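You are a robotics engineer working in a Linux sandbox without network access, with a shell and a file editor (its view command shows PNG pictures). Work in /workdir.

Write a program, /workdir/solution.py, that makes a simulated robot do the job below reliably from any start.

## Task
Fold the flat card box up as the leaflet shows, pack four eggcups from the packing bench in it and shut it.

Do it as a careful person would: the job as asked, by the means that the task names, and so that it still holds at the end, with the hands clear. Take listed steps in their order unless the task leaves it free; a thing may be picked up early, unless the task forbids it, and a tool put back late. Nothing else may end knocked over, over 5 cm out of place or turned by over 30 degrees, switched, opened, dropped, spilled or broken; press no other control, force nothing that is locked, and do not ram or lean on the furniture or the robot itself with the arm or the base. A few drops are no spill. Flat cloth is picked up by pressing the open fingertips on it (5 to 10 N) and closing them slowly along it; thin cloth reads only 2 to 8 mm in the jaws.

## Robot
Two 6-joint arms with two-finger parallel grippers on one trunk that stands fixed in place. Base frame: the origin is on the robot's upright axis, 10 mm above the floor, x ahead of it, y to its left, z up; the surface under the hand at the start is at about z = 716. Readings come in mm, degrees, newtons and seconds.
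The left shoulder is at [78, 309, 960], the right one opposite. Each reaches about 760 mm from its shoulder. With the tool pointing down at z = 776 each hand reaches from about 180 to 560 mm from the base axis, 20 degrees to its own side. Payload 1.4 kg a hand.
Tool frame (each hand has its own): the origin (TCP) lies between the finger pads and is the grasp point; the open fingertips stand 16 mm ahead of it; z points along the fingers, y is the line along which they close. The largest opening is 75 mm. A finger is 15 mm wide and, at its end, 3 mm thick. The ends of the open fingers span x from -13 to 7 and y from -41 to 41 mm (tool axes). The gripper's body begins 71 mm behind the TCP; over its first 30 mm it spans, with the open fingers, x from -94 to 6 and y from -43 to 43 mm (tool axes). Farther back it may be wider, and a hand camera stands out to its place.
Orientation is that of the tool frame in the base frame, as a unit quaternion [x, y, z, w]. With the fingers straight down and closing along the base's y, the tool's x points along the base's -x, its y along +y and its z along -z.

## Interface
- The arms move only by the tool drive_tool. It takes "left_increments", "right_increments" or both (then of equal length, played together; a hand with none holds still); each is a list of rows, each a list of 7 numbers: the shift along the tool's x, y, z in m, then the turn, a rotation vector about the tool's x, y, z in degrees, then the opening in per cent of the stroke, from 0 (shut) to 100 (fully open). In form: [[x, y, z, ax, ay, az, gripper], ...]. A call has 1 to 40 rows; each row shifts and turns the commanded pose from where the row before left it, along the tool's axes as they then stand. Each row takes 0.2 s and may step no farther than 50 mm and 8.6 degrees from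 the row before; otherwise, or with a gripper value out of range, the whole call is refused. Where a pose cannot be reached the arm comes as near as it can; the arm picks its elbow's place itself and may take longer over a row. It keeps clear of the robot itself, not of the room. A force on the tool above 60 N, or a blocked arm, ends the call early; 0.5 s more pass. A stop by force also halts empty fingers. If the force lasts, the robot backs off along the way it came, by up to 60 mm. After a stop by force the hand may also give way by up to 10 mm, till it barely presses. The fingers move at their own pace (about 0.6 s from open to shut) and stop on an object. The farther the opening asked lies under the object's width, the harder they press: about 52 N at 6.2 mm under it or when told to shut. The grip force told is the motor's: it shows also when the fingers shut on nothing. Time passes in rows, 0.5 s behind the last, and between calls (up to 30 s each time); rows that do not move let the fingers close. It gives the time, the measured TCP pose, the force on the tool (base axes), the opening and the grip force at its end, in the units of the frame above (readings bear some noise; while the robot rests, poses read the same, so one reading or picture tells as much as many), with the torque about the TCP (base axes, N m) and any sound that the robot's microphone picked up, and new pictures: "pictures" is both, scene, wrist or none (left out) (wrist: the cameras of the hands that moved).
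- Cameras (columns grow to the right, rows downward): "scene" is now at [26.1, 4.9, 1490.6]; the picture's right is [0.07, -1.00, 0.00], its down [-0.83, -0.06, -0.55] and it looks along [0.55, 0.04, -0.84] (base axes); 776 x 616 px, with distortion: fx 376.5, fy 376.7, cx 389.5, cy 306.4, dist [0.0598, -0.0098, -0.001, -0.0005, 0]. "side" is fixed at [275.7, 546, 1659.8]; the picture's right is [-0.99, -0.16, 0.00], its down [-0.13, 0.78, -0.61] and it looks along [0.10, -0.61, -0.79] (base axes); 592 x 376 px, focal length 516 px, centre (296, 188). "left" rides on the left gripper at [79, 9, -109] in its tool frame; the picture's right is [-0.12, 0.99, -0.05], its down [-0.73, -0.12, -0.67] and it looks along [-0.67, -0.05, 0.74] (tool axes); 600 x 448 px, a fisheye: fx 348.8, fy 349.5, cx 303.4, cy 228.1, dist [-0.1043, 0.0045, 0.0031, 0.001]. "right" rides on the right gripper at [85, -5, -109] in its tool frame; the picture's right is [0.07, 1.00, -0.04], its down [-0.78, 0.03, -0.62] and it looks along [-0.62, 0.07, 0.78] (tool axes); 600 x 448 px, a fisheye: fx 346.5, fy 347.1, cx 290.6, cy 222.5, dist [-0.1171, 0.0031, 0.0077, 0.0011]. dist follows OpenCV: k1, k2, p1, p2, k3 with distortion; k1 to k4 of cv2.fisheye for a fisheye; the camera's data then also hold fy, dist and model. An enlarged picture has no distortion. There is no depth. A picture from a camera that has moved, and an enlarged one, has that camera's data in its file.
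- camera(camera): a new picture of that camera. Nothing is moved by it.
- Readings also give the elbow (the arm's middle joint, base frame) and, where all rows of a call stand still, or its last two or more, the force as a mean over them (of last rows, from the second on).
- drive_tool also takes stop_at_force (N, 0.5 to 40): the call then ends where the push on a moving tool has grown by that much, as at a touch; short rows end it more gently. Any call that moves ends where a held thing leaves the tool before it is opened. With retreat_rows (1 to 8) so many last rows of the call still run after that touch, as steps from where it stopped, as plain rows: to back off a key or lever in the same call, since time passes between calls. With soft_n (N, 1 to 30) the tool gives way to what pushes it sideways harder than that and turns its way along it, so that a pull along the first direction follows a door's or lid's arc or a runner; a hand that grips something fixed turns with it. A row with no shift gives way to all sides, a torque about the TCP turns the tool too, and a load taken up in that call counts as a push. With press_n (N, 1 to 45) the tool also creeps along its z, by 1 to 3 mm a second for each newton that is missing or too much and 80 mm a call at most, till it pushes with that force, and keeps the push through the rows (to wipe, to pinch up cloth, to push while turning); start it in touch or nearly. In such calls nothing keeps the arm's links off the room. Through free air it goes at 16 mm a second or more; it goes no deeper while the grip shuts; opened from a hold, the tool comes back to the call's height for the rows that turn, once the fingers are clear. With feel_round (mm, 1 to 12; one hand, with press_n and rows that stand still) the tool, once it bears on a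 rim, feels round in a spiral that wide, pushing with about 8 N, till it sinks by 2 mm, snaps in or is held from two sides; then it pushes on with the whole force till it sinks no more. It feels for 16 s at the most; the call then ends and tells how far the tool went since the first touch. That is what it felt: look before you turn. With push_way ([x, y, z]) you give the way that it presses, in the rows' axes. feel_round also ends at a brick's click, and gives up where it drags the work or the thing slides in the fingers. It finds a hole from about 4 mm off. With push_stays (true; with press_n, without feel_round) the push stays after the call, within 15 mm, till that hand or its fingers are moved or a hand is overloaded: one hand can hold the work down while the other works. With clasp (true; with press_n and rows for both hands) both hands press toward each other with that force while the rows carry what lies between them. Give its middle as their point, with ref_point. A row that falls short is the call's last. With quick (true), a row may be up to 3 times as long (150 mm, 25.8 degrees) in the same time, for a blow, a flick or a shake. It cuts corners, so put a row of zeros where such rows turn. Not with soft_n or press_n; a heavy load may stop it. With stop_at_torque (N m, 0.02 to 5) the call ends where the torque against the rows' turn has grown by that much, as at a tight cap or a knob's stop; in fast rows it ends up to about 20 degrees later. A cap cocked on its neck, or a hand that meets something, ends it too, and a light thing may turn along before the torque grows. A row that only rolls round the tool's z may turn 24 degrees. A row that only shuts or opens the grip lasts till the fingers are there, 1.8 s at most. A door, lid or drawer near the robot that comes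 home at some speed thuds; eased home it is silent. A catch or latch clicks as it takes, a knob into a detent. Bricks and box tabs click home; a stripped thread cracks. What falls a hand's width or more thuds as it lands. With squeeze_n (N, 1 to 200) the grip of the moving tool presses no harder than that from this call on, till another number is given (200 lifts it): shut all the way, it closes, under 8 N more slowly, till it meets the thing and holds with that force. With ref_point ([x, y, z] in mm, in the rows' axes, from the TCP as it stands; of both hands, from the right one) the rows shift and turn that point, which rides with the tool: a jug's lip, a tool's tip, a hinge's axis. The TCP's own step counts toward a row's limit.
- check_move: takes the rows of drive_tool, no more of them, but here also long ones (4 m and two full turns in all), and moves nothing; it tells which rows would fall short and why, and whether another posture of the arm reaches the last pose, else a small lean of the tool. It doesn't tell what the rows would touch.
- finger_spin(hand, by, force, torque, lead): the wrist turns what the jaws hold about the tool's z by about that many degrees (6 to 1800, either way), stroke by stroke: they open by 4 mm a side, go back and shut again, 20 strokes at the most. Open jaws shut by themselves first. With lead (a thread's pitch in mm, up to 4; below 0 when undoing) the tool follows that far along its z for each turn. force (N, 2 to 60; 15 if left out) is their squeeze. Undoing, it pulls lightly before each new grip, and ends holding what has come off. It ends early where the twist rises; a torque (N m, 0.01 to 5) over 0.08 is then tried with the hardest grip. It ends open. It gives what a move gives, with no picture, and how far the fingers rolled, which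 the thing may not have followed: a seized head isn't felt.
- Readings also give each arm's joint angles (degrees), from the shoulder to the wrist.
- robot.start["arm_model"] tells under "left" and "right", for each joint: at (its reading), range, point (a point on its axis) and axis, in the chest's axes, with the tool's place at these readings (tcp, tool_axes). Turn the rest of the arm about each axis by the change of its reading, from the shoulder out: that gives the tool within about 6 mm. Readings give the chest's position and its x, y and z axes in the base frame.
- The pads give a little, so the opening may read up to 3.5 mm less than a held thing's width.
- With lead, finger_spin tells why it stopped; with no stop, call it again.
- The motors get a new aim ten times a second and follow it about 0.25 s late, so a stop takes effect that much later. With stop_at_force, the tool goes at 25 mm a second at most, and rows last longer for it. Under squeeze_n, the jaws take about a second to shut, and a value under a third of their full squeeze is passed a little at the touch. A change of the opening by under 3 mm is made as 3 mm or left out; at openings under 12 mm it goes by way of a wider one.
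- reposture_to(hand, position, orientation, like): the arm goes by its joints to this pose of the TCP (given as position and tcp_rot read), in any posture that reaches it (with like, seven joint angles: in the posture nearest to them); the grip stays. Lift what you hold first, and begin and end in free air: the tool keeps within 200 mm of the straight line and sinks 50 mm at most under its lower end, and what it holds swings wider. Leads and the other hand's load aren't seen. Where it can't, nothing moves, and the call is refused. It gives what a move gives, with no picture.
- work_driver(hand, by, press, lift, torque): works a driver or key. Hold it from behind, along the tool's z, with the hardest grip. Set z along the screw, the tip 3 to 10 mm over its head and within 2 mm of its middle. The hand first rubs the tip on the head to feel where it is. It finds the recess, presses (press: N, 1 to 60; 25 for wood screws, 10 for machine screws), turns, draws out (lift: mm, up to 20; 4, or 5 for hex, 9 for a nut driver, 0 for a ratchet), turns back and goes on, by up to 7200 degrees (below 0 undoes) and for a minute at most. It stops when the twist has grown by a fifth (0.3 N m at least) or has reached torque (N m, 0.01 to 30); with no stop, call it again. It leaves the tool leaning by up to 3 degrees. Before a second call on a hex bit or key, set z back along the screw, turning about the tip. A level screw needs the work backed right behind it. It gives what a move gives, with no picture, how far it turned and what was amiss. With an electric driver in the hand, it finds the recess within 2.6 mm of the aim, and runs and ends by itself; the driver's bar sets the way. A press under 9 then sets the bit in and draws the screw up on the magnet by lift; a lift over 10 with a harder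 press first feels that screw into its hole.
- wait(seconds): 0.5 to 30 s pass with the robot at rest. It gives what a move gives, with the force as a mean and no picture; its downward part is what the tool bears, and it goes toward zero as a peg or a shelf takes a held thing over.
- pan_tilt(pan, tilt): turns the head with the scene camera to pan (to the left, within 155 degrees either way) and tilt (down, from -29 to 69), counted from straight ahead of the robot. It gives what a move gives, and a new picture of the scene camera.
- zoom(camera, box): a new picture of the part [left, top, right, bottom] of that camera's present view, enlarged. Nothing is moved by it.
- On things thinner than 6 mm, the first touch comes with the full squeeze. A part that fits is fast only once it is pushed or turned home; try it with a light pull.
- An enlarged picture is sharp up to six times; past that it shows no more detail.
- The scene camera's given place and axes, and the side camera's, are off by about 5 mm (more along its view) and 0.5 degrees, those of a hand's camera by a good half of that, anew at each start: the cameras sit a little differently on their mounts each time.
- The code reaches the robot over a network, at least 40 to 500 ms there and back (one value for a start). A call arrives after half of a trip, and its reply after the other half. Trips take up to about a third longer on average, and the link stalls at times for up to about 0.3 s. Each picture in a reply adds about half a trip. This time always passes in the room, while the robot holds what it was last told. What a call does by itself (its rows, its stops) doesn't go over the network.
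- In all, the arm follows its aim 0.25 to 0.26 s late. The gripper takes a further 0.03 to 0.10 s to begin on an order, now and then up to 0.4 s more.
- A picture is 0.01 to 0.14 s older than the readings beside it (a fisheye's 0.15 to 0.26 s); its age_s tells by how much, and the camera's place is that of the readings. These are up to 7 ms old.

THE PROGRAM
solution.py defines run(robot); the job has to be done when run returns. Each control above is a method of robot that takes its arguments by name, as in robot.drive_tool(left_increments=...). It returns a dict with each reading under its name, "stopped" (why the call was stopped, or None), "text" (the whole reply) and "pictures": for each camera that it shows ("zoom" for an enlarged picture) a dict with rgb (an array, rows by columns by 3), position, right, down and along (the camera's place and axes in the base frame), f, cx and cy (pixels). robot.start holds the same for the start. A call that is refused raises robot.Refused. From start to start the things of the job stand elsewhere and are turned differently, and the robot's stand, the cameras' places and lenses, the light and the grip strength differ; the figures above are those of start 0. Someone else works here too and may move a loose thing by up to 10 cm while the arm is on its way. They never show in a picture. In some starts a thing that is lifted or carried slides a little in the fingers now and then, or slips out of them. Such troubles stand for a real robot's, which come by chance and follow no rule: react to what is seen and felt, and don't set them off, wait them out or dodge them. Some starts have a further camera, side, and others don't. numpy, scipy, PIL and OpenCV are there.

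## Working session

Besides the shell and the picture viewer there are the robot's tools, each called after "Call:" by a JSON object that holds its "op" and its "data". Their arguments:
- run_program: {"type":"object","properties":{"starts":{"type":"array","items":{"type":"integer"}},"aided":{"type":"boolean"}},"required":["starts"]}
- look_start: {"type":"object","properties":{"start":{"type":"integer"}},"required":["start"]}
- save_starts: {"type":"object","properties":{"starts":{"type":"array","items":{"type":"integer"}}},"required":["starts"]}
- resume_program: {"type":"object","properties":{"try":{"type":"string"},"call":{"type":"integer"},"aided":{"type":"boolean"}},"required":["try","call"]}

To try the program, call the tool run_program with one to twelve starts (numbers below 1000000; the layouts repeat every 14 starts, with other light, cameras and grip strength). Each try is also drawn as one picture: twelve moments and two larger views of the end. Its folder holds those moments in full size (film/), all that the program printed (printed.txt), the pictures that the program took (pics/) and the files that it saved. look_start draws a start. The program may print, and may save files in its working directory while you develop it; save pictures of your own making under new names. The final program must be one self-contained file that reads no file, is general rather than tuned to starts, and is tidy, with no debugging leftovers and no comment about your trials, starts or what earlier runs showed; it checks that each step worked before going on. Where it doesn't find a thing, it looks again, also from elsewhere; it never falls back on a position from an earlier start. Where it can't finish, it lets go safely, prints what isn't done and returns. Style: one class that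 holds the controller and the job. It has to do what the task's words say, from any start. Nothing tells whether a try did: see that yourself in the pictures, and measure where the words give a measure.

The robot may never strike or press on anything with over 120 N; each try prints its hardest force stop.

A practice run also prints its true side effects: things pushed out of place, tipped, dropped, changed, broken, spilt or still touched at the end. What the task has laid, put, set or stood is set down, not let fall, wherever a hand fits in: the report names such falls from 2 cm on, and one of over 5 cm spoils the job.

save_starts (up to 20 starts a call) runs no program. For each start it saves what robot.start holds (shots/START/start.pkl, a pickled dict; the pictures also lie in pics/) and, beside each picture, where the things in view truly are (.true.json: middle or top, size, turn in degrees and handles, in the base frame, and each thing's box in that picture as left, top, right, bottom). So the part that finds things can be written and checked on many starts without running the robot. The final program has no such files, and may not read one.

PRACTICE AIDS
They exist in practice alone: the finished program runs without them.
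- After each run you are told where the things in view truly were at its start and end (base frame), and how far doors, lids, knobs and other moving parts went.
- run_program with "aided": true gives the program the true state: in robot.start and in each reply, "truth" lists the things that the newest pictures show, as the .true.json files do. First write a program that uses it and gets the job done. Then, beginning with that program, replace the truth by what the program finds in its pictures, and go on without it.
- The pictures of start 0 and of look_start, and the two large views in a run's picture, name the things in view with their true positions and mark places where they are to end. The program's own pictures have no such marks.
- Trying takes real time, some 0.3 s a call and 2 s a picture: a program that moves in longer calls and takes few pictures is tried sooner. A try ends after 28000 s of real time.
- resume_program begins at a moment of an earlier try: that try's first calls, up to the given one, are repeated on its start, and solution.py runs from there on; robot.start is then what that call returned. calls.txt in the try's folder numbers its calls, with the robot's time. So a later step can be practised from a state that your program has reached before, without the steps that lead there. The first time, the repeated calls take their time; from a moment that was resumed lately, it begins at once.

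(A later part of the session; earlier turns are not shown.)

Call:
{"op": "run_program", "data": {"starts": [161,182,183,184,185,186,187,188,189,190,191,192], "aided": true}}

```text
start 161: the program ran to its end; ended at 1971 s after 707 calls; force stops 0; side effects: none; picture: runs/108_start161/film.png
truly, at the start (base frame, mm): flat card box middle [410.0, -264.0, 732.0], turned -178.0 degrees; eggcup middle [476.0, -15.0, 748.0], turned 152.0 degrees; flat card box inside top [410.0, -265.0, 733.0], turned -178.0 degrees; eggcup middle [283.0, -34.0, 748.0], turned 6.0 degrees; eggcup middle [377.0, 135.0, 748.0], turned 31.0 degrees; eggcup middle [589.0, 118.0, 748.0], turned -136.0 degrees; flat card box right front ear middle [299.0, -156.0, 732.0], turned to -0.0 degrees (shut 90.0, open 0.0); flat card box front wall middle [405.0, -151.0, 732.0], turned to -0.0 degrees (shut 90.0, open 0.0); flat card box right side middle [303.0, -268.0, 732.0], turned to -0.0 degrees (shut 90.0, open 0.0); flat card box wall top middle [404.0, -122.0, 732.0], turned to -0.0 degrees (shut 90.0, open 0.0); flat card box inner wall middle [403.0, -94.0, 732.0], turned to -0.0 degrees (shut 90.0, open 0.0); flat card box left front ear middle [512.0, -147.0, 732.0], turned to -0.0 degrees (shut 90.0, open 0.0); flat card box left side middle [517.0, -259.0, 732.0], turned to -0.0 degrees (shut 90.0, open 0.0); flat card box right back ear middle [308.0, -380.0, 732.0], turned to 0.0 degrees (shut 90.0, open 0.0); flat card box back wall middle [415.0, -376.0, 732.0], turned to -0.0 degrees (shut 90.0, open 0.0); flat card box left back ear middle [522.0, -371.0, 732.0], turned to 0.0 degrees (shut 90.0, open 0.0)
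truly, at the end (base frame, mm): flat card box middle [398.0, 0.0, 732.0], turned 178.0 degrees; eggcup middle [438.0, 29.0, 751.0], turned -174.0 degrees; flat card box inside top [398.0, -1.0, 733.0], turned 178.0 degrees; eggcup middle [362.0, -37.0, 751.0], turned 44.0 degrees; eggcup middle [366.0, 31.0, 751.0], turned 81.0 degrees; eggcup middle [435.0, -41.0, 751.0], turned -121.0 degrees; paperweight middle [295.0, 743.0, 777.0], turned 3.0 degrees; folded green t-shirt middle [248.0, 757.0, 759.0]; folded green t-shirt middle [254.0, 752.0, 740.0]; saucer middle [523.0, 752.0, 743.0], turned 12.0 degrees
truly, parts that move: flat card box right front ear turns from 90 (shut) to 0 (open) degrees: -0 at the start, -36.5 to 151.2 on the way, 89.6 at the end; flat card box front wall turns from 90 (shut) to 0 (open) degrees: -0 at the start, -0.1 to 90.5 on the way, 89.4 at the end; flat card box right side turns from 90 (shut) to 0 (open) degrees: -0 at the start, -0 to 148.9 on the way, 89.7 at the end; flat card box wall top turns from 90 (shut) to 0 (open) degrees: -0 at the start, -0.4 to 88.3 on the way, 86.7 at the end; flat card box inner wall turns from 90 (shut) to 0 (open) degrees: -0 at the start, -0.1 to 125 on the way, 92.5 at the end; flat card box left front ear turns from 90 (shut) to 0 (open) degrees: -0 at the start, -70.3 to 149 on the way, 89.6 at the end; flat card box left side turns from 90 (shut) to 0 (open) degrees: -0 at the start, -0 to 158.5 on the way, 89.3 at the end; flat card box right back ear turns from 90 (shut) to 0 (open) degrees: 0 at the start, -36.4 to 149.4 on the way, 89.5 at the end

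start 182: the program ran to its end; ended at 1708 s after 612 calls; force stops 0; side effects: none; picture: runs/108_start182/film.png
truly, at the start (base frame, mm): flat card box middle [380.0, -240.0, 717.0], turned 163.0 degrees; eggcup middle [298.0, 67.0, 732.0], turned -6.0 degrees; flat card box inside top [379.0, -241.0, 718.0], turned 163.0 degrees; eggcup middle [331.0, 156.0, 732.0], turned 34.0 degrees; eggcup middle [510.0, 174.0, 732.0], turned -155.0 degrees; eggcup middle [404.0, 65.0, 732.0], turned 135.0 degrees; flat card box right side middle [277.0, -208.0, 717.0], turned to -0.0 degrees (shut 90.0, open 0.0); flat card box right front ear middle [310.0, -101.0, 717.0], turned to -0.0 degrees (shut 90.0, open 0.0); flat card box front wall middle [412.0, -132.0, 717.0], turned to -0.0 degrees (shut 90.0, open 0.0); flat card box wall top middle [421.0, -105.0, 717.0], turned to -0.0 degrees (shut 90.0, open 0.0); flat card box inner wall middle [429.0, -77.0, 717.0], turned to -0.0 degrees (shut 90.0, open 0.0); flat card box right back ear middle [245.0, -315.0, 717.0], turned to 0.0 degrees (shut 90.0, open 0.0); flat card box back wall middle [347.0, -347.0, 717.0], turned to -0.0 degrees (shut 90.0, open 0.0); flat card box left side middle [482.0, -271.0, 717.0], turned to -0.0 degrees (shut 90.0, open 0.0); flat card box left front ear middle [515.0, -163.0, 717.0], turned to -0.0 degrees (shut 90.0, open 0.0); flat card box left back ear middle [449.0, -378.0, 717.0], turned to 0.0 degrees (shut 90.0, open 0.0)
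truly, at the end (base frame, mm): flat card box middle [399.0, 2.0, 717.0], turned 178.0 degrees; eggcup middle [365.0, -34.0, 735.0], turned -139.0 degrees; flat card box inside top [399.0, 0.0, 718.0], turned 178.0 degrees; eggcup middle [438.0, 33.0, 735.0], turned 164.0 degrees; eggcup middle [435.0, -34.0, 735.0], turned 60.0 degrees; eggcup middle [365.0, 36.0, 735.0], turned 40.0 degrees; paperweight middle [386.0, 797.0, 761.0], turned -19.0 degrees; folded green t-shirt middle [346.0, 827.0, 745.0]; folded green t-shirt middle [351.0, 820.0, 725.0]; saucer middle [561.0, 712.0, 728.0], turned 27.0 degrees
truly, parts that move: flat card box right side turns from 90 (shut) to 0 (open) degrees: -0 at the start, -0 to 158.4 on the way, 89.7 at the end; flat card box right front ear turns from 90 (shut) to 0 (open) degrees: -0 at the start, -70.4 to 147 on the way, 89.6 at the end; flat card box front wall turns from 90 (shut) to 0 (open) degrees: -0 at the start, -0.1 to 90.6 on the way, 89.6 at the end; flat card box wall top turns from 90 (shut) to 0 (open) degrees: -0 at the start, -0 to 80.7 on the way, 79.1 at the end; flat card box inner wall turns from 90 (shut) to 0 (open) degrees: -0 at the start, -0.1 to 128 on the way, 99.9 at the end; flat card box right back ear turns from 90 (shut) to 0 (open) degrees: 0 at the start, -70.4 to 146.3 on the way, 89.7 at the end; flat card box back wall turns from 90 (shut) to 0 (open) degrees: -0 at the start, -0.8 to 90.5 on the way, 87.7 at the end; flat card box left side turns from 90 (shut) to 0 (open) degrees: -0 at the start, -0 to 150.6 on the way, 89.5 at the end

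start 183: the program ran to its end; ended at 1660 s after 626 calls; force stops 0; side effects: none; picture: runs/108_start183/film.png
truly, at the start (base frame, mm): flat card box middle [502.0, -292.0, 727.0], turned 178.0 degrees; eggcup middle [479.0, 212.0, 742.0], turned 57.0 degrees; flat card box inside top [502.0, -293.0, 729.0], turned 178.0 degrees; eggcup middle [606.0, 88.0, 742.0], turned -120.0 degrees; eggcup middle [367.0, 42.0, 742.0], turned 15.0 degrees; eggcup middle [595.0, -27.0, 742.0], turned 171.0 degrees; flat card box right front ear middle [399.0, -175.0, 727.0], turned to -0.0 degrees (shut 90.0, open 0.0); flat card box right side middle [395.0, -288.0, 727.0], turned to -0.0 degrees (shut 90.0, open 0.0); flat card box wall top middle [507.0, -151.0, 727.0], turned to -0.0 degrees (shut 90.0, open 0.0); flat card box inner wall middle [508.0, -122.0, 727.0], turned to -0.0 degrees (shut 90.0, open 0.0); flat card box front wall middle [506.0, -179.0, 727.0], turned to -0.0 degrees (shut 90.0, open 0.0); flat card box right back ear middle [391.0, -399.0, 727.0], turned to 0.0 degrees (shut 90.0, open 0.0); flat card box left front ear middle [613.0, -183.0, 727.0], turned to -0.0 degrees (shut 90.0, open 0.0); flat card box back wall middle [498.0, -404.0, 727.0], turned to -0.0 degrees (shut 90.0, open 0.0); flat card box left side middle [609.0, -296.0, 727.0], turned to -0.0 degrees (shut 90.0, open 0.0)
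truly, at the end (base frame, mm): flat card box middle [413.0, -11.0, 727.0], turned -179.0 degrees; eggcup middle [379.0, 18.0, 745.0], turned -144.0 degrees; flat card box inside top [413.0, -13.0, 729.0], turned -179.0 degrees; eggcup middle [450.0, 20.0, 745.0], turned 75.0 degrees; eggcup middle [379.0, -51.0, 745.0], turned 50.0 degrees; eggcup middle [451.0, -50.0, 745.0], turned -105.0 degrees; folded green t-shirt middle [283.0, 816.0, 755.0]; paperweight middle [333.0, 810.0, 772.0], turned 12.0 degrees; folded green t-shirt middle [291.0, 812.0, 735.0]
truly, parts that move: flat card box right front ear turns from 90 (shut) to 0 (open) degrees: -0 at the start, -70.1 to 147.7 on the way, 89.6 at the end; flat card box right side turns from 90 (shut) to 0 (open) degrees: -0 at the start, -0 to 158.3 on the way, 89.7 at the end; flat card box wall top turns from 90 (shut) to 0 (open) degrees: -0 at the start, -0.3 to 81.8 on the way, 80.6 at the end; flat card box inner wall turns from 90 (shut) to 0 (open) degrees: -0 at the start, -0 to 129.4 on the way, 98.5 at the end; flat card box front wall turns from 90 (shut) to 0 (open) degrees: -0 at the start, -0.1 to 90.6 on the way, 89.5 at the end; flat card box right back ear turns from 90 (shut) to 0 (open) degrees: 0 at the start, -70.1 to 147.7 on the way, 90.1 at the end; flat card box left front ear turns from 90 (shut) to 0 (open) degrees: -0 at the start, -62.4 to 146.6 on the way, 89.6 at the end; flat card box back wall turns from 90 (shut) to 0 (open) degrees: -0 at the start, -1.6 to 90.5 on the way, 88 at the end

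start 184: the program ran to its end; ended at 1652 s after 631 calls; force stops 0; side effects: none; picture: runs/108_start184/film.png
truly, at the start (base frame, mm): flat card box middle [516.0, -275.0, 723.0], turned -163.0 degrees; eggcup middle [452.0, 43.0, 738.0], turned 128.0 degrees; flat card box inside top [516.0, -276.0, 724.0], turned -163.0 degrees; eggcup middle [344.0, 107.0, 738.0], turned 99.0 degrees; eggcup middle [565.0, 139.0, 738.0], turned -137.0 degrees; eggcup middle [380.0, -12.0, 738.0], turned -2.0 degrees; flat card box right front ear middle [380.0, -199.0, 723.0], turned to -0.0 degrees (shut 90.0, open 0.0); flat card box wall top middle [474.0, -140.0, 723.0], turned to -0.0 degrees (shut 90.0, open 0.0); flat card box right side middle [413.0, -307.0, 723.0], turned to -0.0 degrees (shut 90.0, open 0.0); flat card box front wall middle [482.0, -168.0, 723.0], turned to -0.0 degrees (shut 90.0, open 0.0); flat card box inner wall middle [465.0, -113.0, 723.0], turned to -0.0 degrees (shut 90.0, open 0.0); paperweight middle [301.0, 673.0, 767.0], turned -51.0 degrees; folded green t-shirt middle [284.0, 720.0, 751.0]; folded green t-shirt middle [284.0, 711.0, 731.0]; flat card box left front ear middle [584.0, -135.0, 723.0], turned to -0.0 degrees (shut 90.0, open 0.0); flat card box right back ear middle [447.0, -413.0, 723.0], turned to 0.0 degrees (shut 90.0, open 0.0)
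truly, at the end (base frame, mm): flat card box middle [409.0, 12.0, 723.0], turned 178.0 degrees; eggcup middle [375.0, -24.0, 741.0], turned -121.0 degrees; flat card box inside top [409.0, 11.0, 724.0], turned 178.0 degrees; eggcup middle [449.0, -28.0, 741.0], turned 174.0 degrees; eggcup middle [450.0, 42.0, 741.0], turned 43.0 degrees; eggcup middle [377.0, 44.0, 741.0], turned 130.0 degrees; paperweight middle [301.0, 673.0, 767.0], turned -51.0 degrees; folded green t-shirt middle [284.0, 720.0, 751.0]; folded green t-shirt middle [284.0, 711.0, 731.0]
truly, parts that move: flat card box right front ear turns from 90 (shut) to 0 (open) degrees: -0 at the start, -33.5 to 145.4 on the way, 89.6 at the end; flat card box wall top turns from 90 (shut) to 0 (open) degrees: -0 at the start, -0 to 86.5 on the way, 83.2 at the end; flat card box right side turns from 90 (shut) to 0 (open) degrees: -0 at the start, -0 to 148.2 on the way, 89.6 at the end; flat card box front wall turns from 90 (shut) to 0 (open) degrees: -0 at the start, -0.1 to 90.7 on the way, 89.5 at the end; flat card box inner wall turns from 90 (shut) to 0 (open) degrees: -0 at the start, -0 to 131 on the way, 96 at the end; flat card box left front ear turns from 90 (shut) to 0 (open) degrees: -0 at the start, -27.9 to 145.7 on the way, 89.6 at the end; flat card box right back ear turns from 90 (shut) to 0 (open) degrees: 0 at the start, -33.4 to 146.9 on the way, 91.6 at the end; flat card box right lid wing turns from 90 (shut) to 0 (open) degrees: 0 at the start, 0 to 172 on the way, 94.7 at the end

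start 185: the program ran to its end; ended at 1512 s after 593 calls; force stops 0; side effects: none; picture: runs/108_start185/film.png
truly, at the start (base frame, mm): flat card box middle [494.0, -183.0, 720.0], turned -155.0 degrees; eggcup middle [444.0, 238.0, 736.0], turned 50.0 degrees; flat card box inside top [494.0, -184.0, 722.0], turned -155.0 degrees; eggcup middle [379.0, 94.0, 736.0], turned 10.0 degrees; eggcup middle [639.0, 196.0, 736.0], turned -111.0 degrees; eggcup middle [530.0, 103.0, 736.0], turned -171.0 degrees; flat card box right front ear middle [349.0, -126.0, 720.0], turned to -0.0 degrees (shut 90.0, open 0.0); flat card box inner wall middle [422.0, -29.0, 720.0], turned to -0.0 degrees (shut 90.0, open 0.0); flat card box wall top middle [434.0, -55.0, 720.0], turned to -0.0 degrees (shut 90.0, open 0.0); flat card box right side middle [397.0, -228.0, 720.0], turned to -0.0 degrees (shut 90.0, open 0.0); flat card box front wall middle [446.0, -81.0, 720.0], turned to -0.0 degrees (shut 90.0, open 0.0); paperweight middle [292.0, 732.0, 764.0], turned -45.0 degrees; folded green t-shirt middle [268.0, 775.0, 748.0]; folded green t-shirt middle [269.0, 766.0, 728.0]; flat card box left front ear middle [543.0, -36.0, 720.0], turned to -0.0 degrees (shut 90.0, open 0.0); flat card box right back ear middle [444.0, -329.0, 720.0], turned to 0.0 degrees (shut 90.0, open 0.0)
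truly, at the end (base frame, mm): flat card box middle [400.0, -17.0, 720.0], turned 178.0 degrees; eggcup middle [438.0, 14.0, 739.0], turned -139.0 degrees; flat card box inside top [400.0, -19.0, 722.0], turned 178.0 degrees; eggcup middle [365.0, -51.0, 739.0], turned 66.0 degrees; eggcup middle [438.0, -54.0, 739.0], turned 70.0 degrees; eggcup middle [363.0, 17.0, 739.0], turned -96.0 degrees; paperweight middle [292.0, 732.0, 764.0], turned -45.0 degrees; folded green t-shirt middle [268.0, 775.0, 748.0]; folded green t-shirt middle [269.0, 766.0, 728.0]
truly, parts that move: flat card box right front ear turns from 90 (shut) to 0 (open) degrees: -0 at the start, -65.5 to 148.1 on the way, 89.6 at the end; flat card box inner wall turns from 90 (shut) to 0 (open) degrees: -0 at the start, -0 to 124.7 on the way, 97.1 at the end; flat card box wall top turns from 90 (shut) to 0 (open) degrees: -0 at the start, -0 to 83.1 on the way, 82 at the end; flat card box right side turns from 90 (shut) to 0 (open) degrees: -0 at the start, -0 to 157 on the way, 89.6 at the end; flat card box front wall turns from 90 (shut) to 0 (open) degrees: -0 at the start, -0.1 to 90.6 on the way, 89.5 at the end; flat card box left front ear turns from 90 (shut) to 0 (open) degrees: -0 at the start, -54.9 to 142.7 on the way, 89.6 at the end; flat card box right back ear turns from 90 (shut) to 0 (open) degrees: 0 at the start, -65.5 to 145.7 on the way, 90.3 at the end; flat card box right lid wing turns from 90 (shut) to 0 (open) degrees: 0 at the start, 0 to 172 on the way, 94.3 at the end

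start 186: the program ran to its end; ended at 1571 s after 605 calls; force stops 0; side effects: none; picture: runs/108_start186/film.png
truly, at the start (base frame, mm): flat card box middle [357.0, -164.0, 718.0], turned 172.0 degrees; eggcup middle [515.0, 120.0, 734.0], turned -158.0 degrees; flat card box inside top [357.0, -166.0, 720.0], turned 172.0 degrees; eggcup middle [316.0, 134.0, 734.0], turned 69.0 degrees; eggcup middle [410.0, 84.0, 734.0], turned 129.0 degrees; eggcup middle [262.0, 31.0, 734.0], turned -32.0 degrees; flat card box inner wall middle [382.0, 4.0, 718.0], turned to -0.0 degrees (shut 90.0, open 0.0); flat card box wall top middle [378.0, -24.0, 718.0], turned to -0.0 degrees (shut 90.0, open 0.0); flat card box right side middle [251.0, -149.0, 718.0], turned to -0.0 degrees (shut 90.0, open 0.0); flat card box front wall middle [374.0, -53.0, 718.0], turned to -0.0 degrees (shut 90.0, open 0.0); flat card box right front ear middle [268.0, -37.0, 718.0], turned to -0.0 degrees (shut 90.0, open 0.0); flat card box right back ear middle [235.0, -259.0, 718.0], turned to 0.0 degrees (shut 90.0, open 0.0); flat card box back wall middle [341.0, -275.0, 718.0], turned to -0.0 degrees (shut 90.0, open 0.0); flat card box left front ear middle [480.0, -68.0, 718.0], turned to -0.0 degrees (shut 90.0, open 0.0); flat card box left side middle [464.0, -179.0, 718.0], turned to -0.0 degrees (shut 90.0, open 0.0); flat card box left back ear middle [447.0, -290.0, 718.0], turned to 0.0 degrees (shut 90.0, open 0.0)
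truly, at the end (base frame, mm): flat card box middle [380.0, -14.0, 718.0], turned 180.0 degrees; eggcup middle [419.0, 17.0, 737.0], turned -142.0 degrees; flat card box inside top [380.0, -16.0, 720.0], turned 180.0 degrees; eggcup middle [417.0, -50.0, 737.0], turned 143.0 degrees; eggcup middle [348.0, 16.0, 737.0], turned 97.0 degrees; eggcup middle [347.0, -52.0, 737.0], turned 13.0 degrees; paperweight middle [312.0, 746.0, 758.0], turned -29.0 degrees; folded green t-shirt middle [279.0, 781.0, 746.0]; folded green t-shirt middle [282.0, 773.0, 726.0]; saucer middle [519.0, 743.0, 729.0], turned -32.0 degrees
truly, parts that move: flat card box inner wall turns from 90 (shut) to 0 (open) degrees: -0 at the start, -0 to 125.1 on the way, 91.6 at the end; flat card box wall top turns from 90 (shut) to 0 (open) degrees: -0 at the start, -0 to 89.1 on the way, 87.6 at the end; flat card box right side turns from 90 (shut) to 0 (open) degrees: -0 at the start, -0 to 158.1 on the way, 89.7 at the end; flat card box front wall turns from 90 (shut) to 0 (open) degrees: -0 at the start, -0.1 to 90.6 on the way, 89.4 at the end; flat card box right front ear turns from 90 (shut) to 0 (open) degrees: -0 at the start, -69.6 to 148 on the way, 89.6 at the end; flat card box right back ear turns from 90 (shut) to 0 (open) degrees: 0 at the start, -69.5 to 146 on the way, 89.5 at the end; flat card box back wall turns from 90 (shut) to 0 (open) degrees: -0 at the start, -1.4 to 90.5 on the way, 87.7 at the end; flat card box left front ear turns from 90 (shut) to 0 (open) degrees: -0 at the start, -53.8 to 145.9 on the way, 89.6 at the end

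start 187: the program ran to its end; ended at 1579 s after 618 calls; force stops 0; side effects: none; picture: runs/108_start187/film.png
truly, at the start (base frame, mm): flat card box middle [358.0, -174.0, 717.0], turned -148.0 degrees; eggcup middle [311.0, 59.0, 733.0], turned -15.0 degrees; flat card box inside top [359.0, -175.0, 718.0], turned -148.0 degrees; eggcup middle [422.0, 51.0, 733.0], turned 126.0 degrees; eggcup middle [281.0, 148.0, 733.0], turned 67.0 degrees; eggcup middle [370.0, 160.0, 733.0], turned -125.0 degrees; flat card box front wall middle [299.0, -78.0, 717.0], turned to -0.0 degrees (shut 90.0, open 0.0); flat card box wall top middle [284.0, -53.0, 717.0], turned to -0.0 degrees (shut 90.0, open 0.0); flat card box inner wall middle [269.0, -29.0, 717.0], turned to -0.0 degrees (shut 90.0, open 0.0); flat card box right front ear middle [208.0, -134.0, 717.0], turned to -0.0 degrees (shut 90.0, open 0.0); flat card box left front ear middle [390.0, -22.0, 717.0], turned to -0.0 degrees (shut 90.0, open 0.0); flat card box right side middle [267.0, -230.0, 717.0], turned to 0.0 degrees (shut 90.0, open 0.0); flat card box left side middle [449.0, -117.0, 717.0], turned to -0.0 degrees (shut 90.0, open 0.0); flat card box back wall middle [417.0, -269.0, 717.0], turned to -0.0 degrees (shut 90.0, open 0.0); flat card box right back ear middle [326.0, -325.0, 717.0], turned to 0.0 degrees (shut 90.0, open 0.0); flat card box left back ear middle [508.0, -212.0, 717.0], turned to 0.0 degrees (shut 90.0, open 0.0)
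truly, at the end (base frame, mm): flat card box middle [379.0, -1.0, 717.0], turned 176.0 degrees; eggcup middle [415.0, -42.0, 736.0], turned 159.0 degrees; flat card box inside top [379.0, -3.0, 718.0], turned 176.0 degrees; eggcup middle [423.0, 27.0, 736.0], turned -92.0 degrees; eggcup middle [348.0, 30.0, 736.0], turned 20.0 degrees; eggcup middle [343.0, -36.0, 736.0], turned 140.0 degrees; paperweight middle [193.0, 787.0, 761.0], turned 21.0 degrees; folded green t-shirt middle [143.0, 785.0, 745.0]; folded green t-shirt middle [151.0, 783.0, 725.0]; saucer middle [427.0, 740.0, 728.0], turned 53.0 degrees
truly, parts that move: flat card box front wall turns from 90 (shut) to 0 (open) degrees: -0 at the start, -0.1 to 90.6 on the way, 89.4 at the end; flat card box wall top turns from 90 (shut) to 0 (open) degrees: -0 at the start, -0.7 to 88.3 on the way, 86.8 at the end; flat card box inner wall turns from 90 (shut) to 0 (open) degrees: -0 at the start, -0 to 129.4 on the way, 92.4 at the end; flat card box right front ear turns from 90 (shut) to 0 (open) degrees: -0 at the start, -73.4 to 146.4 on the way, 89.6 at the end; flat card box left front ear turns from 90 (shut) to 0 (open) degrees: -0 at the start, -31.6 to 151 on the way, 89.6 at the end; flat card box right side turns from 90 (shut) to 0 (open) degrees: 0 at the start, 0 to 159.3 on the way, 89.7 at the end; flat card box left side turns from 90 (shut) to 0 (open) degrees: -0 at the start, -0 to 147.7 on the way, 89.1 at the end; flat card box back wall turns from 90 (shut) to 0 (open) degrees: -0 at the start, -0.4 to 90.5 on the way, 87.7 at the end

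start 188: the program ran to its end; ended at 1682 s after 657 calls; force stops 0; side effects: none; picture: runs/108_start188/film.png
truly, at the start (base frame, mm): flat card box middle [439.0, -276.0, 720.0], turned -158.0 degrees; eggcup middle [508.0, -35.0, 735.0], turned 118.0 degrees; flat card box inside top [439.0, -278.0, 722.0], turned -158.0 degrees; eggcup middle [390.0, 91.0, 735.0], turned 72.0 degrees; eggcup middle [507.0, 83.0, 735.0], turned -160.0 degrees; eggcup middle [368.0, -44.0, 735.0], turned -20.0 degrees; flat card box right front ear middle [297.0, -213.0, 720.0], turned to -0.0 degrees (shut 90.0, open 0.0); flat card box front wall middle [396.0, -172.0, 720.0], turned to -0.0 degrees (shut 90.0, open 0.0); flat card box wall top middle [385.0, -146.0, 720.0], turned to -0.0 degrees (shut 90.0, open 0.0); flat card box inner wall middle [374.0, -119.0, 720.0], turned to -0.0 degrees (shut 90.0, open 0.0); flat card box right side middle [339.0, -317.0, 720.0], turned to -0.0 degrees (shut 90.0, open 0.0); paperweight middle [355.0, 709.0, 765.0], turned -6.0 degrees; flat card box left front ear middle [495.0, -131.0, 720.0], turned to -0.0 degrees (shut 90.0, open 0.0); flat card box left side middle [538.0, -235.0, 720.0], turned to -0.0 degrees (shut 90.0, open 0.0); folded green t-shirt middle [309.0, 727.0, 748.0]; flat card box right back ear middle [382.0, -420.0, 720.0], turned to 0.0 degrees (shut 90.0, open 0.0)
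truly, at the end (base frame, mm): flat card box middle [393.0, 0.0, 720.0], turned -179.0 degrees; flat card box inside top [393.0, -2.0, 722.0], turned -179.0 degrees; eggcup middle [434.0, -36.0, 738.0], turned 103.0 degrees; eggcup middle [362.0, 30.0, 738.0], turned 25.0 degrees; paperweight middle [355.0, 709.0, 765.0], turned -6.0 degrees; folded green t-shirt middle [309.0, 727.0, 748.0]; folded green t-shirt middle [315.0, 721.0, 728.0]
truly, parts that move: flat card box right front ear turns from 90 (shut) to 0 (open) degrees: -0 at the start, -73.3 to 148.9 on the way, 89.6 at the end; flat card box front wall turns from 90 (shut) to 0 (open) degrees: -0 at the start, -0.1 to 90.5 on the way, 89.5 at the end; flat card box wall top turns from 90 (shut) to 0 (open) degrees: -0 at the start, -0.5 to 93.9 on the way, 92.3 at the end; flat card box inner wall turns from 90 (shut) to 0 (open) degrees: -0 at the start, -0 to 125.2 on the way, 86.9 at the end; flat card box right side turns from 90 (shut) to 0 (open) degrees: -0 at the start, -0 to 159.2 on the way, 89.7 at the end; flat card box left front ear turns from 90 (shut) to 0 (open) degrees: -0 at the start, -29.4 to 151 on the way, 89.6 at the end; flat card box left side turns from 90 (shut) to 0 (open) degrees: -0 at the start, -0 to 147.2 on the way, 90.1 at the end; flat card box right back ear turns from 90 (shut) to 0 (open) degrees: 0 at the start, -73.2 to 147.8 on the way, 89.5 at the end

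start 189: the program ran to its end; ended at 1608 s after 605 calls; force stops 0; side effects: none; picture: runs/108_start189/film.png
truly, at the start (base frame, mm): flat card box middle [410.0, -264.0, 732.0], turned -178.0 degrees; eggcup middle [476.0, -15.0, 748.0], turned 152.0 degrees; flat card box inside top [410.0, -265.0, 733.0], turned -178.0 degrees; eggcup middle [283.0, -34.0, 748.0], turned 6.0 degrees; eggcup middle [377.0, 135.0, 748.0], turned 31.0 degrees; eggcup middle [589.0, 118.0, 748.0], turned -136.0 degrees; flat card box right front ear middle [299.0, -156.0, 732.0], turned to -0.0 degrees (shut 90.0, open 0.0); flat card box right side middle [303.0, -268.0, 732.0], turned to -0.0 degrees (shut 90.0, open 0.0); flat card box inner wall middle [403.0, -94.0, 732.0], turned to -0.0 degrees (shut 90.0, open 0.0); flat card box front wall middle [405.0, -151.0, 732.0], turned to -0.0 degrees (shut 90.0, open 0.0); flat card box wall top middle [404.0, -122.0, 732.0], turned to -0.0 degrees (shut 90.0, open 0.0); flat card box right back ear middle [308.0, -380.0, 732.0], turned to 0.0 degrees (shut 90.0, open 0.0); flat card box left front ear middle [512.0, -147.0, 732.0], turned to -0.0 degrees (shut 90.0, open 0.0); flat card box back wall middle [415.0, -376.0, 732.0], turned to -0.0 degrees (shut 90.0, open 0.0); flat card box left side middle [517.0, -259.0, 732.0], turned to -0.0 degrees (shut 90.0, open 0.0); flat card box left back ear middle [522.0, -371.0, 732.0], turned to 0.0 degrees (shut 90.0, open 0.0)
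truly, at the end (base frame, mm): flat card box middle [385.0, -14.0, 732.0], turned -178.0 degrees; eggcup middle [423.0, 18.0, 751.0], turned -178.0 degrees; flat card box inside top [385.0, -15.0, 733.0], turned -178.0 degrees; eggcup middle [353.0, -54.0, 751.0], turned 60.0 degrees; eggcup middle [351.0, 14.0, 751.0], turned 80.0 degrees; eggcup middle [425.0, -52.0, 751.0], turned -120.0 degrees; paperweight middle [295.0, 743.0, 777.0], turned 3.0 degrees; folded green t-shirt middle [248.0, 757.0, 759.0]; folded green t-shirt middle [254.0, 752.0, 740.0]; saucer middle [523.0, 752.0, 743.0], turned 12.0 degrees
truly, parts that move: flat card box right front ear turns from 90 (shut) to 0 (open) degrees: -0 at the start, -69.6 to 145.5 on the way, 89.6 at the end; flat card box right side turns from 90 (shut) to 0 (open) degrees: -0 at the start, -0 to 158.2 on the way, 89.6 at the end; flat card box inner wall turns from 90 (shut) to 0 (open) degrees: -0 at the start, -0 to 126.4 on the way, 92.1 at the end; flat card box front wall turns from 90 (shut) to 0 (open) degrees: -0 at the start, -0.1 to 90.6 on the way, 89.4 at the end; flat card box wall top turns from 90 (shut) to 0 (open) degrees: -0 at the start, -0 to 88.6 on the way, 87.1 at the end; flat card box right back ear turns from 90 (shut) to 0 (open) degrees: 0 at the start, -69.6 to 147.3 on the way, 89.5 at the end; flat card box left front ear turns from 90 (shut) to 0 (open) degrees: -0 at the start, -29.4 to 146.1 on the way, 89.6 at the end; flat card box back wall turns from 90 (shut) to 0 (open) degrees: -0 at the start, -1.2 to 90.5 on the way, 88 at the end

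start 190: the program ran to its end; ended at 1591 s after 624 calls; force stops 0; side effects: none; picture: runs/108_start190/film.png
truly, at the start (base frame, mm): flat card box middle [409.0, -245.0, 728.0], turned 153.0 degrees; eggcup middle [378.0, 153.0, 743.0], turned 60.0 degrees; flat card box inside top [409.0, -247.0, 729.0], turned 153.0 degrees; eggcup middle [514.0, 126.0, 743.0], turned -157.0 degrees; eggcup middle [514.0, 28.0, 743.0], turned 123.0 degrees; eggcup middle [370.0, -7.0, 743.0], turned -33.0 degrees; flat card box right side middle [314.0, -197.0, 728.0], turned to -0.0 degrees (shut 90.0, open 0.0); flat card box right front ear middle [364.0, -97.0, 728.0], turned to -0.0 degrees (shut 90.0, open 0.0); paperweight middle [395.0, 716.0, 772.0], turned 2.0 degrees; flat card box right back ear middle [264.0, -297.0, 728.0], turned to 0.0 degrees (shut 90.0, open 0.0); folded green t-shirt middle [347.0, 727.0, 756.0]; folded green t-shirt middle [354.0, 722.0, 736.0]; flat card box front wall middle [460.0, -145.0, 728.0], turned to -0.0 degrees (shut 90.0, open 0.0); flat card box back wall middle [359.0, -346.0, 728.0], turned to -0.0 degrees (shut 90.0, open 0.0); flat card box wall top middle [473.0, -119.0, 728.0], turned to -0.0 degrees (shut 90.0, open 0.0); flat card box inner wall middle [486.0, -94.0, 728.0], turned to -0.0 degrees (shut 90.0, open 0.0)
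truly, at the end (base frame, mm): flat card box middle [393.0, -6.0, 728.0], turned -180.0 degrees; eggcup middle [357.0, -44.0, 746.0], turned 155.0 degrees; flat card box inside top [393.0, -8.0, 729.0], turned -180.0 degrees; eggcup middle [429.0, 26.0, 746.0], turned -140.0 degrees; eggcup middle [436.0, -46.0, 746.0], turned 91.0 degrees; eggcup middle [361.0, 26.0, 746.0], turned 29.0 degrees; folded green t-shirt middle [347.0, 727.0, 756.0]; paperweight middle [395.0, 716.0, 772.0], turned 2.0 degrees; folded green t-shirt middle [354.0, 722.0, 736.0]
truly, parts that move: flat card box right side turns from 90 (shut) to 0 (open) degrees: -0 at the start, -0 to 159.1 on the way, 89.5 at the end; flat card box right front ear turns from 90 (shut) to 0 (open) degrees: -0 at the start, -72.8 to 149.2 on the way, 89.6 at the end; flat card box right back ear turns from 90 (shut) to 0 (open) degrees: 0 at the start, -72.8 to 145.9 on the way, 89.6 at the end; flat card box front wall turns from 90 (shut) to 0 (open) degrees: -0 at the start, -0.1 to 90.6 on the way, 89.5 at the end; flat card box back wall turns from 90 (shut) to 0 (open) degrees: -0 at the start, -0.6 to 90.5 on the way, 89.6 at the end; flat card box wall top turns from 90 (shut) to 0 (open) degrees: -0 at the start, -0 to 86.2 on the way, 84.6 at the end; flat card box inner wall turns from 90 (shut) to 0 (open) degrees: -0 at the start, -0 to 126.8 on the way, 94.6 at the end; flat card box lid flap turns from 90 (shut) to 0 (open) degrees: 0 at the start, 0 to 116.1 on the way, 86.9 at the end

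start 191: the program ran to its end; ended at 1637 s after 653 calls; force stops 0; side effects: none; picture: runs/108_start191/film.png
truly, at the start (base frame, mm): flat card box middle [366.0, -256.0, 732.0], turned -177.0 degrees; eggcup middle [470.0, 59.0, 748.0], turned 102.0 degrees; flat card box inside top [366.0, -257.0, 734.0], turned -177.0 degrees; eggcup middle [374.0, 110.0, 748.0], turned 97.0 degrees; eggcup middle [466.0, 178.0, 748.0], turned 179.0 degrees; eggcup middle [345.0, 48.0, 748.0], turned -1.0 degrees; flat card box front wall middle [361.0, -144.0, 732.0], turned to -0.0 degrees (shut 90.0, open 0.0); flat card box wall top middle [359.0, -115.0, 732.0], turned to -0.0 degrees (shut 90.0, open 0.0); flat card box inner wall middle [358.0, -86.0, 732.0], turned to -0.0 degrees (shut 90.0, open 0.0); flat card box right front ear middle [254.0, -149.0, 732.0], turned to -0.0 degrees (shut 90.0, open 0.0); flat card box left front ear middle [468.0, -138.0, 732.0], turned to -0.0 degrees (shut 90.0, open 0.0); flat card box right side middle [259.0, -261.0, 732.0], turned to -0.0 degrees (shut 90.0, open 0.0); flat card box left side middle [473.0, -250.0, 732.0], turned to -0.0 degrees (shut 90.0, open 0.0); flat card box back wall middle [372.0, -368.0, 732.0], turned to -0.0 degrees (shut 90.0, open 0.0); flat card box right back ear middle [265.0, -373.0, 732.0], turned to 0.0 degrees (shut 90.0, open 0.0); flat card box left back ear middle [479.0, -362.0, 732.0], turned to 0.0 degrees (shut 90.0, open 0.0)
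truly, at the end (base frame, mm): flat card box middle [403.0, -2.0, 732.0], turned 179.0 degrees; eggcup middle [443.0, 28.0, 751.0], turned 133.0 degrees; flat card box inside top [403.0, -4.0, 734.0], turned 179.0 degrees; eggcup middle [444.0, -41.0, 751.0], turned -165.0 degrees; eggcup middle [367.0, -39.0, 751.0], turned 127.0 degrees; eggcup middle [371.0, 29.0, 751.0], turned 30.0 degrees; paperweight middle [348.0, 741.0, 777.0], turned -1.0 degrees; folded green t-shirt middle [301.0, 755.0, 760.0]; folded green t-shirt middle [307.0, 750.0, 740.0]
truly, parts that move: flat card box front wall turns from 90 (shut) to 0 (open) degrees: -0 at the start, -0.1 to 90.5 on the way, 89.5 at the end; flat card box wall top turns from 90 (shut) to 0 (open) degrees: -0 at the start, -0.4 to 84.8 on the way, 83.7 at the end; flat card box inner wall turns from 90 (shut) to 0 (open) degrees: -0 at the start, -0 to 125.4 on the way, 95.4 at the end; flat card box right front ear turns from 90 (shut) to 0 (open) degrees: -0 at the start, -73 to 151.2 on the way, 89.6 at the end; flat card box left front ear turns from 90 (shut) to 0 (open) degrees: -0 at the start, -28.1 to 144.9 on the way, 89.6 at the end; flat card box right side turns from 90 (shut) to 0 (open) degrees: -0 at the start, -0 to 159.2 on the way, 89.7 at the end; flat card box left side turns from 90 (shut) to 0 (open) degrees: -0 at the start, -0 to 146.9 on the way, 88.9 at the end; flat card box back wall turns from 90 (shut) to 0 (open) degrees: -0 at the start, -0.4 to 90.5 on the way, 87.7 at the end

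start 192: the program ran to its end; ended at 1589 s after 618 calls; force stops 0; side effects: none; picture: runs/108_start192/film.png
truly, at the start (base frame, mm): flat card box middle [518.0, -193.0, 729.0], turned 147.0 degrees; eggcup middle [341.0, 7.0, 745.0], turned -51.0 degrees; flat card box inside top [517.0, -194.0, 730.0], turned 147.0 degrees; eggcup middle [386.0, 183.0, 745.0], turned 73.0 degrees; eggcup middle [398.0, 111.0, 745.0], turned -124.0 degrees; eggcup middle [501.0, 56.0, 745.0], turned 161.0 degrees; flat card box right front ear middle [488.0, -40.0, 729.0], turned to -0.0 degrees (shut 90.0, open 0.0); flat card box right back ear middle [368.0, -230.0, 729.0], turned to 0.0 degrees (shut 90.0, open 0.0); flat card box right side middle [428.0, -135.0, 729.0], turned to -0.0 degrees (shut 90.0, open 0.0); flat card box right lid wing middle [317.0, -329.0, 729.0], turned to 0.0 degrees (shut 90.0, open 0.0); flat card box back wall middle [458.0, -288.0, 729.0], turned to -0.0 degrees (shut 90.0, open 0.0); flat card box lid middle [400.0, -378.0, 729.0], turned to 0.0 degrees (shut 90.0, open 0.0); flat card box wall top middle [594.0, -74.0, 729.0], turned to -0.0 degrees (shut 90.0, open 0.0); flat card box inner wall middle [609.0, -50.0, 729.0], turned to -0.0 degrees (shut 90.0, open 0.0); flat card box front wall middle [578.0, -98.0, 729.0], turned to -0.0 degrees (shut 90.0, open 0.0); flat card box lid flap middle [345.0, -464.0, 729.0], turned to 0.0 degrees (shut 90.0, open 0.0)
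truly, at the end (base frame, mm): flat card box middle [407.0, 0.0, 729.0], turned 177.0 degrees; eggcup middle [441.0, -36.0, 748.0], turned -168.0 degrees; flat card box inside top [406.0, -2.0, 730.0], turned 177.0 degrees; eggcup middle [447.0, 30.0, 748.0], turned -79.0 degrees; eggcup middle [375.0, -30.0, 748.0], turned 88.0 degrees; eggcup middle [375.0, 37.0, 748.0], turned -9.0 degrees; folded green t-shirt middle [274.0, 749.0, 757.0]; paperweight middle [323.0, 753.0, 774.0], turned 21.0 degrees; folded green t-shirt middle [282.0, 746.0, 737.0]
truly, parts that move: flat card box right front ear turns from 90 (shut) to 0 (open) degrees: -0 at the start, -70.1 to 145 on the way, 89.6 at the end; flat card box right back ear turns from 90 (shut) to 0 (open) degrees: 0 at the start, -70 to 148 on the way, 89.8 at the end; flat card box right side turns from 90 (shut) to 0 (open) degrees: -0 at the start, -0 to 158.3 on the way, 89.5 at the end; flat card box right lid wing turns from 90 (shut) to 0 (open) degrees: 0 at the start, 0 to 172 on the way, 93.8 at the end; flat card box back wall turns from 90 (shut) to 0 (open) degrees: -0 at the start, -0.9 to 90.5 on the way, 90.3 at the end; flat card box lid turns from 90 (shut) to 0 (open) degrees: 0 at the start, -2.5 to 92.3 on the way, 92.3 at the end; flat card box wall top turns from 90 (shut) to 0 (open) degrees: -0 at the start, -0.6 to 80.3 on the way, 78.7 at the end; flat card box inner wall turns from 90 (shut) to 0 (open) degrees: -0 at the start, -0 to 127.4 on the way, 100.4 at the end
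```

```bash
cd /workdir; cp -r src tmp/src_108; for d in runs/108_*; do echo "## $d $(grep 'checkpoint' $d/log.txt | tail -1 | cut -c15-220)"; grep -E 'PRINT|GAVE|Error|thud|left the tool|False|LOST' $d/log.txt | cut -c1-200; done; tail -32 runs/108_start188/log.txt | cut -c1-220
```

```text
## runs/108_start161 shut call 707 t 1970.7 T[398 0 732 -2 t0] front=89.4? rim=86.7? inner=92.5? back=87.7? lid=94.6? flap=85.1? FS=89.3? FFE=89.6? FBE=89.5? FW=96.5? NS=89.7? NFE=89.6? NBE=89.5? NW=95.1?
   >> 291 stopped in row 5 (right hand): the held thing left the tool; the commanded pose is now the measured one
295 LOOK r0/102 [391.9 -11.8  -0.5] err [-24.1   1.4   5.5] LOST
PRINT While folding the near side: the box is not where it was @ ['act', 'prise']
301 LOOK s0/253 r0/146 [391.9 -11.8  -0.5] err [-24.1   1.4   5.5] NS=24(4) LOST
302 LOOK s0/144 r0/78 [391.9 -11.8  -0.5] err [-24.1   1.4   5.5] back=1(-0) NS=24(4) LOST
## runs/108_start182 shut call 612 t 1707.0 T[399 2 717 -2 t0] front=89.6? rim=79.1? inner=99.9? back=87.7? lid=94.6? flap=85.2? FS=89.5? FFE=89.6? FBE=89.5? FW=95.8? NS=89.7? NFE=89.6? NBE=89.7? NW=95.1?
   >> 440 stopped in row 9 (left hand): the held thing left the tool; the commanded pose is now the measured one
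## runs/108_start183 shut call 626 t 1659.9 T[413 -11 727 1 t0] front=89.5? rim=80.6? inner=98.5? back=88.0? lid=94.6? flap=85.1? FS=89.6? FFE=89.6? FBE=89.5? FW=96.1? NS=89.7? NFE=89.6? NBE=90.1? NW=94.8?
## runs/108_start184 shut call 631 t 1651.9 T[409 12 723 -2 t0] front=89.5? rim=83.2? inner=96.0? back=90.2? lid=92.4? flap=87.8? FS=89.6? FFE=89.6? FBE=89.7? FW=95.8? NS=89.6? NFE=89.6? NBE=91.6? NW=94.7?
PRINT While trying to raise the front wall and roll the inner wall into its slots: the inner wall does not go down @ ['fold_front', 'roll_hem']
   >> 442 stopped in row 4 (left hand): the held thing left the tool; the commanded pose is now the measured one
534 LOOK s0/341 [411.    8.5  -2.2] err [ 3.  -0.5 -0.2] LOST
## runs/108_start185 shut call 593 t 1512.0 T[400 -17 720 -2 t0] front=89.5? rim=82.0? inner=97.1? back=88.4? lid=94.5? flap=85.3? FS=88.8? FFE=89.6? FBE=90.3? FW=95.2? NS=89.6? NFE=89.6? NBE=90.3? NW=94.3?
480 LOOK s0/347 [394.6 -17.7  -2.2] err [-5.4  2.3 -0.2] LOST
508 carry [325. 386.] [427.3 -53.1] False
## runs/108_start186 shut call 605 t 1571.0 T[380 -14 718 0 t0] front=89.4? rim=87.6? inner=91.6? back=87.7? lid=94.6? flap=85.1? FS=89.2? FFE=89.6? FBE=89.5? FW=94.6? NS=89.7? NFE=89.6? NBE=89.5? NW=94.1?
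   >> 433 stopped in row 9 (left hand): the held thing left the tool; the commanded pose is now the measured one
   >> 434 stopped (left hand): the held thing left the tool; the commanded pose is now the measured one
## runs/108_start187 shut call 618 t 1579.0 T[379 -1 717 -4 t0] front=89.4? rim=86.8? inner=92.4? back=87.7? lid=94.6? flap=85.1? FS=89.1? FFE=89.6? FBE=89.5? FW=95.2? NS=89.7? NFE=89.6? NBE=89.5? NW=94.0?
## runs/108_start188 shut call 657 t 1681.7 T[393 0 720 1 t0] front=89.5? rim=92.3? inner=86.9? back=87.7? lid=94.6? flap=85.1? FS=90.1? FFE=89.6? FBE=89.5? FW=95.4? NS=89.7? NFE=89.6? NBE=89.5? NW=94.3?
   >> 470 stopped in row 9 (left hand): the held thing left the tool; the commanded pose is now the measured one
488 LOOK s0/313 [399.8  -9.2  -0.8] err [16.8 -5.2 13.2] LOST
489 LOOK s0/198 [399.8  -9.2  -0.8] err [16.8 -5.2 13.2] back=-0() LOST
## runs/108_start189 shut call 605 t 1607.3 T[385 -14 732 2 t0] front=89.4? rim=87.1? inner=92.1? back=88.0? lid=94.6? flap=85.2? FS=89.6? FFE=89.6? FBE=89.5? FW=95.8? NS=89.6? NFE=89.6? NBE=89.5? NW=94.7?
526 carry [594. 115.] [426.7 -53.8] False
## runs/108_start190 shut call 624 t 1590.5 T[393 -6 728 0 t0] front=89.5? rim=84.6? inner=94.6? back=89.6? lid=93.1? flap=86.9? FS=88.9? FFE=89.6? FBE=90.4? FW=94.9? NS=89.5? NFE=89.6? NBE=89.6? NW=94.4?
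## runs/108_start191 shut call 653 t 1636.4 T[403 -2 732 -1 t0] front=89.5? rim=83.7? inner=95.4? back=87.7? lid=94.6? flap=85.1? FS=88.9? FFE=89.6? FBE=89.6? FW=95.4? NS=89.7? NFE=89.6? NBE=89.6? NW=94.5?
## runs/108_start192 shut call 618 t 1589.2 T[407 0 729 -3 t0] front=89.6? rim=78.7? inner=100.4? back=90.3? lid=92.3? flap=87.9? FS=89.2? FFE=89.6? FBE=89.8? FW=95.0? NS=89.5? NFE=89.6? NBE=89.8? NW=93.8?
   >> 578 stopped in row 7 (left hand): the held thing left the tool; the commanded pose is now the measured one
581 carry [593. 285.] [366.3  34. ] False
616 carry l [-34.5 -35.8 104.5] F [-0.2  0.3  1.6] T[393 -4 720 0 t0] back=8.8
617 carry l [-33.1 -36.6  25.7] F [-0.2  0.2  1. ] T[393 -4 720 0 t0] back=8.8
618 carry l [-33.2 -36.2  15.7] F [0.  0.1 0.4] T[393 -4 720 0 t0] back=8.8
620 carry [600. 256.] [360.8 -40.9] True
623 LOOK s242/356 [396.7  -3.8   0.2] err [3.7 0.2 0.2] 
629 carry l [274.6 228.4  93.4] F [-1.5 -0.   2.7] T[393 -4 720 0 t0] back=8.8?
630 carry l [-28.2  32.1 102.6] F [ 0.1 -0.1  0.7] T[393 -4 720 0 t0] back=8.8
631 carry l [-28.5  32.8  24.9] F [-0.1 -0.   0.6] T[393 -4 720 0 t0] back=8.8
632 carry l [-26.9  31.8  16.8] F [-0.2  0.1  0.6] T[393 -4 720 0 t0] back=8.8
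634 carry [669. 222.] [360.6  27.1] True
637 LOOK s237/360 [396.7  -3.8   0.2] err [3.7 0.2 0.2] 
== checkpoint pack call 637 t 1617.3 T[393 -4 720 0 t0] front=89.5? rim=92.4? inner=86.8? back=8.8? flap=60.5 FS=90.1? FFE=89.6? FBE=85.2? FW=95.7? NS=89.7? NFE=89.6? NBE=85.6? NW=94.6
   lid [ 8.2  0.  60.5] 239 356 [ 8.2  0.1 60.5]
   lid (33, 4, 60) 230 356 [10.9 -2.7 61.7]
   lid (45, 22, 60) 0 403 [45. 22. 60.]
   lid (50, 45, 60) 0 402 [50. 45. 60.]
    . 644 R u 129.2 v -0 z 12.6 Fu -1.1 Fv -0.0 Fz -0.2 g 48.9 0 T[393 1 720 0 t0] front=89.5 rim=92.4 inner=86.8 back=34.3 lid=2.8 flap=60.5 FS=90.1? FFE=89.6 FBE=85.2? FW=95.7 NS=89.7? NFE=89.6 NBE=85.6? NW=94.6
    . 645 R u -3.9 v -3 z 31.3 Fu 0.4 Fv 0.4 Fz -1.7 g 75.0 1 T[393 0 720 1 t0] front=89.5 rim=92.4 inner=86.8 back=90.5 lid=55.8 flap=60.4 FS=90.1? FFE=89.6 FBE=90.0 FW=95.7? NS=89.7? NFE=89.6 NBE=90.0 NW=94.6?
    . 645 L u 4.6 v 6 z 40.0 Fu -0.7 Fv -0.2 Fz 0.6 g 0.0 40 T[393 0 720 1 t0] front=89.5 rim=92.4 inner=86.8 back=90.5 lid=55.8 flap=60.4 FS=90.1? FFE=89.6 FBE=90.0 FW=95.7? NS=89.7? NFE=89.6 NBE=90.0 NW=94.6?
    . 648 R u -1.6 v -6 z 41.0 Fu 1.1 Fv -0.1 Fz 0.6 g 61.9 0 T[393 0 720 1 t0] front=89.5 rim=92.3 inner=86.8 back=90.5 lid=68.9 flap=60.4 FS=90.1? FFE=89.6? FBE=90.0 FW=95.7? NS=89.7? NFE=89.6 NBE=90.0 NW=94.6
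    . 648 L u 8.3 v 8 z 102.8 Fu 0.2 Fv -0.1 Fz -0.7 g 63.1 0 T[393 0 720 1 t0] front=89.5 rim=92.3 inner=86.8 back=90.5 lid=68.9 flap=60.4 FS=90.1? FFE=89.6? FBE=90.0 FW=95.7? NS=89.7? NFE=89.6 NBE=90.0 NW=94.6
    . 649 R u -3.6 v -7 z 42.0 Fu -1.6 Fv 0.2 Fz 1.6 g 62.1 1 T[394 -3 720 1 t0] front=89.5 rim=92.3 inner=86.8 back=89.7 lid=74.3 flap=104.0 FS=90.1? FFE=89.6 FBE=89.6 FW=95.7? NS=89.7? NFE=89.6 NBE=89.6 NW=94.6?
    . 649 L u -14.7 v 10 z 75.5 Fu -4.4 Fv -0.2 Fz -1.7 g 37.1 1 T[394 -3 720 1 t0] front=89.5 rim=92.3 inner=86.8 back=89.7 lid=74.3 flap=104.0 FS=90.1? FFE=89.6 FBE=89.6 FW=95.7? NS=89.7? NFE=89.6 NBE=89.6 NW=94.6?
    . 650 R u -3.6 v -7 z 42.0 Fu -1.6 Fv 0.2 Fz 1.6 g 62.1 1 T[394 -3 720 1 t0] front=89.5 rim=92.3 inner=86.9 back=89.6 lid=83.6 flap=107.6 FS=90.1? FFE=89.6 FBE=89.6 FW=95.7? NS=89.7? NFE=89.6 NBE=89.6 NW=94.6?
    . 650 L u -15.2 v 9 z 50.2 Fu -3.6 Fv -0.3 Fz 0.7 g 37.1 2 T[394 -3 720 1 t0] front=89.5 rim=92.3 inner=86.9 back=89.6 lid=83.6 flap=107.6 FS=90.1? FFE=89.6 FBE=89.6 FW=95.7? NS=89.7? NFE=89.6 NBE=89.6 NW=94.6?
    . 651 R u -1.0 v -5 z 43.1 Fu 0.6 Fv 0.2 Fz 0.7 g 61.9 0 T[393 0 720 1 t0] front=89.4 rim=92.3 inner=86.9 back=87.1 lid=87.1 flap=90.8 FS=90.1? FFE=89.6 FBE=89.4 FW=95.7? NS=89.7? NFE=89.6 NBE=89.4 NW=94.6?
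    . 651 L u 14.6 v 13 z 69.5 Fu 0.3 Fv 0.2 Fz 0.3 g 56.3 0 T[393 0 720 1 t0] front=89.4 rim=92.3 inner=86.9 back=87.1 lid=87.1 flap=90.8 FS=90.1? FFE=89.6 FBE=89.4 FW=95.7? NS=89.7? NFE=89.6 NBE=89.4 NW=94.6?
    . 652 R u 0.3 v -4 z 42.5 Fu 1.3 Fv 0.2 Fz 0.9 g 61.9 0 T[393 0 720 1 t0] front=89.5 rim=92.3 inner=86.9 back=87.7 lid=94.7 flap=85.0 FS=90.1? FFE=89.6 FBE=89.5 FW=95.7? NS=89.7? NFE=89.6 NBE=89.5 NW=94.6?
    . 652 L u 21.7 v 13 z 58.4 Fu 0.6 Fv -0.4 Fz -8.0 g 63.2 0 T[393 0 720 1 t0] front=89.5 rim=92.3 inner=86.9 back=87.7 lid=94.7 flap=85.0 FS=90.1? FFE=89.6 FBE=89.5 FW=95.7? NS=89.7? NFE=89.6 NBE=89.5 NW=94.6?
   lid (88, 80, 80) 150 304 [87.7 89.7 78.4]
   lid (88, 94, 85) 174 279 [89.3 94.4 85. ]
== checkpoint shut call 657 t 1681.7 T[393 0 720 1 t0] front=89.5? rim=92.3? inner=86.9? back=87.7? lid=94.6? flap=85.1? FS=90.1? FFE=89.6? FBE=89.5? FW=95.4? NS=89.7? NFE=89.6? NBE=89.5? NW=94.3?
```

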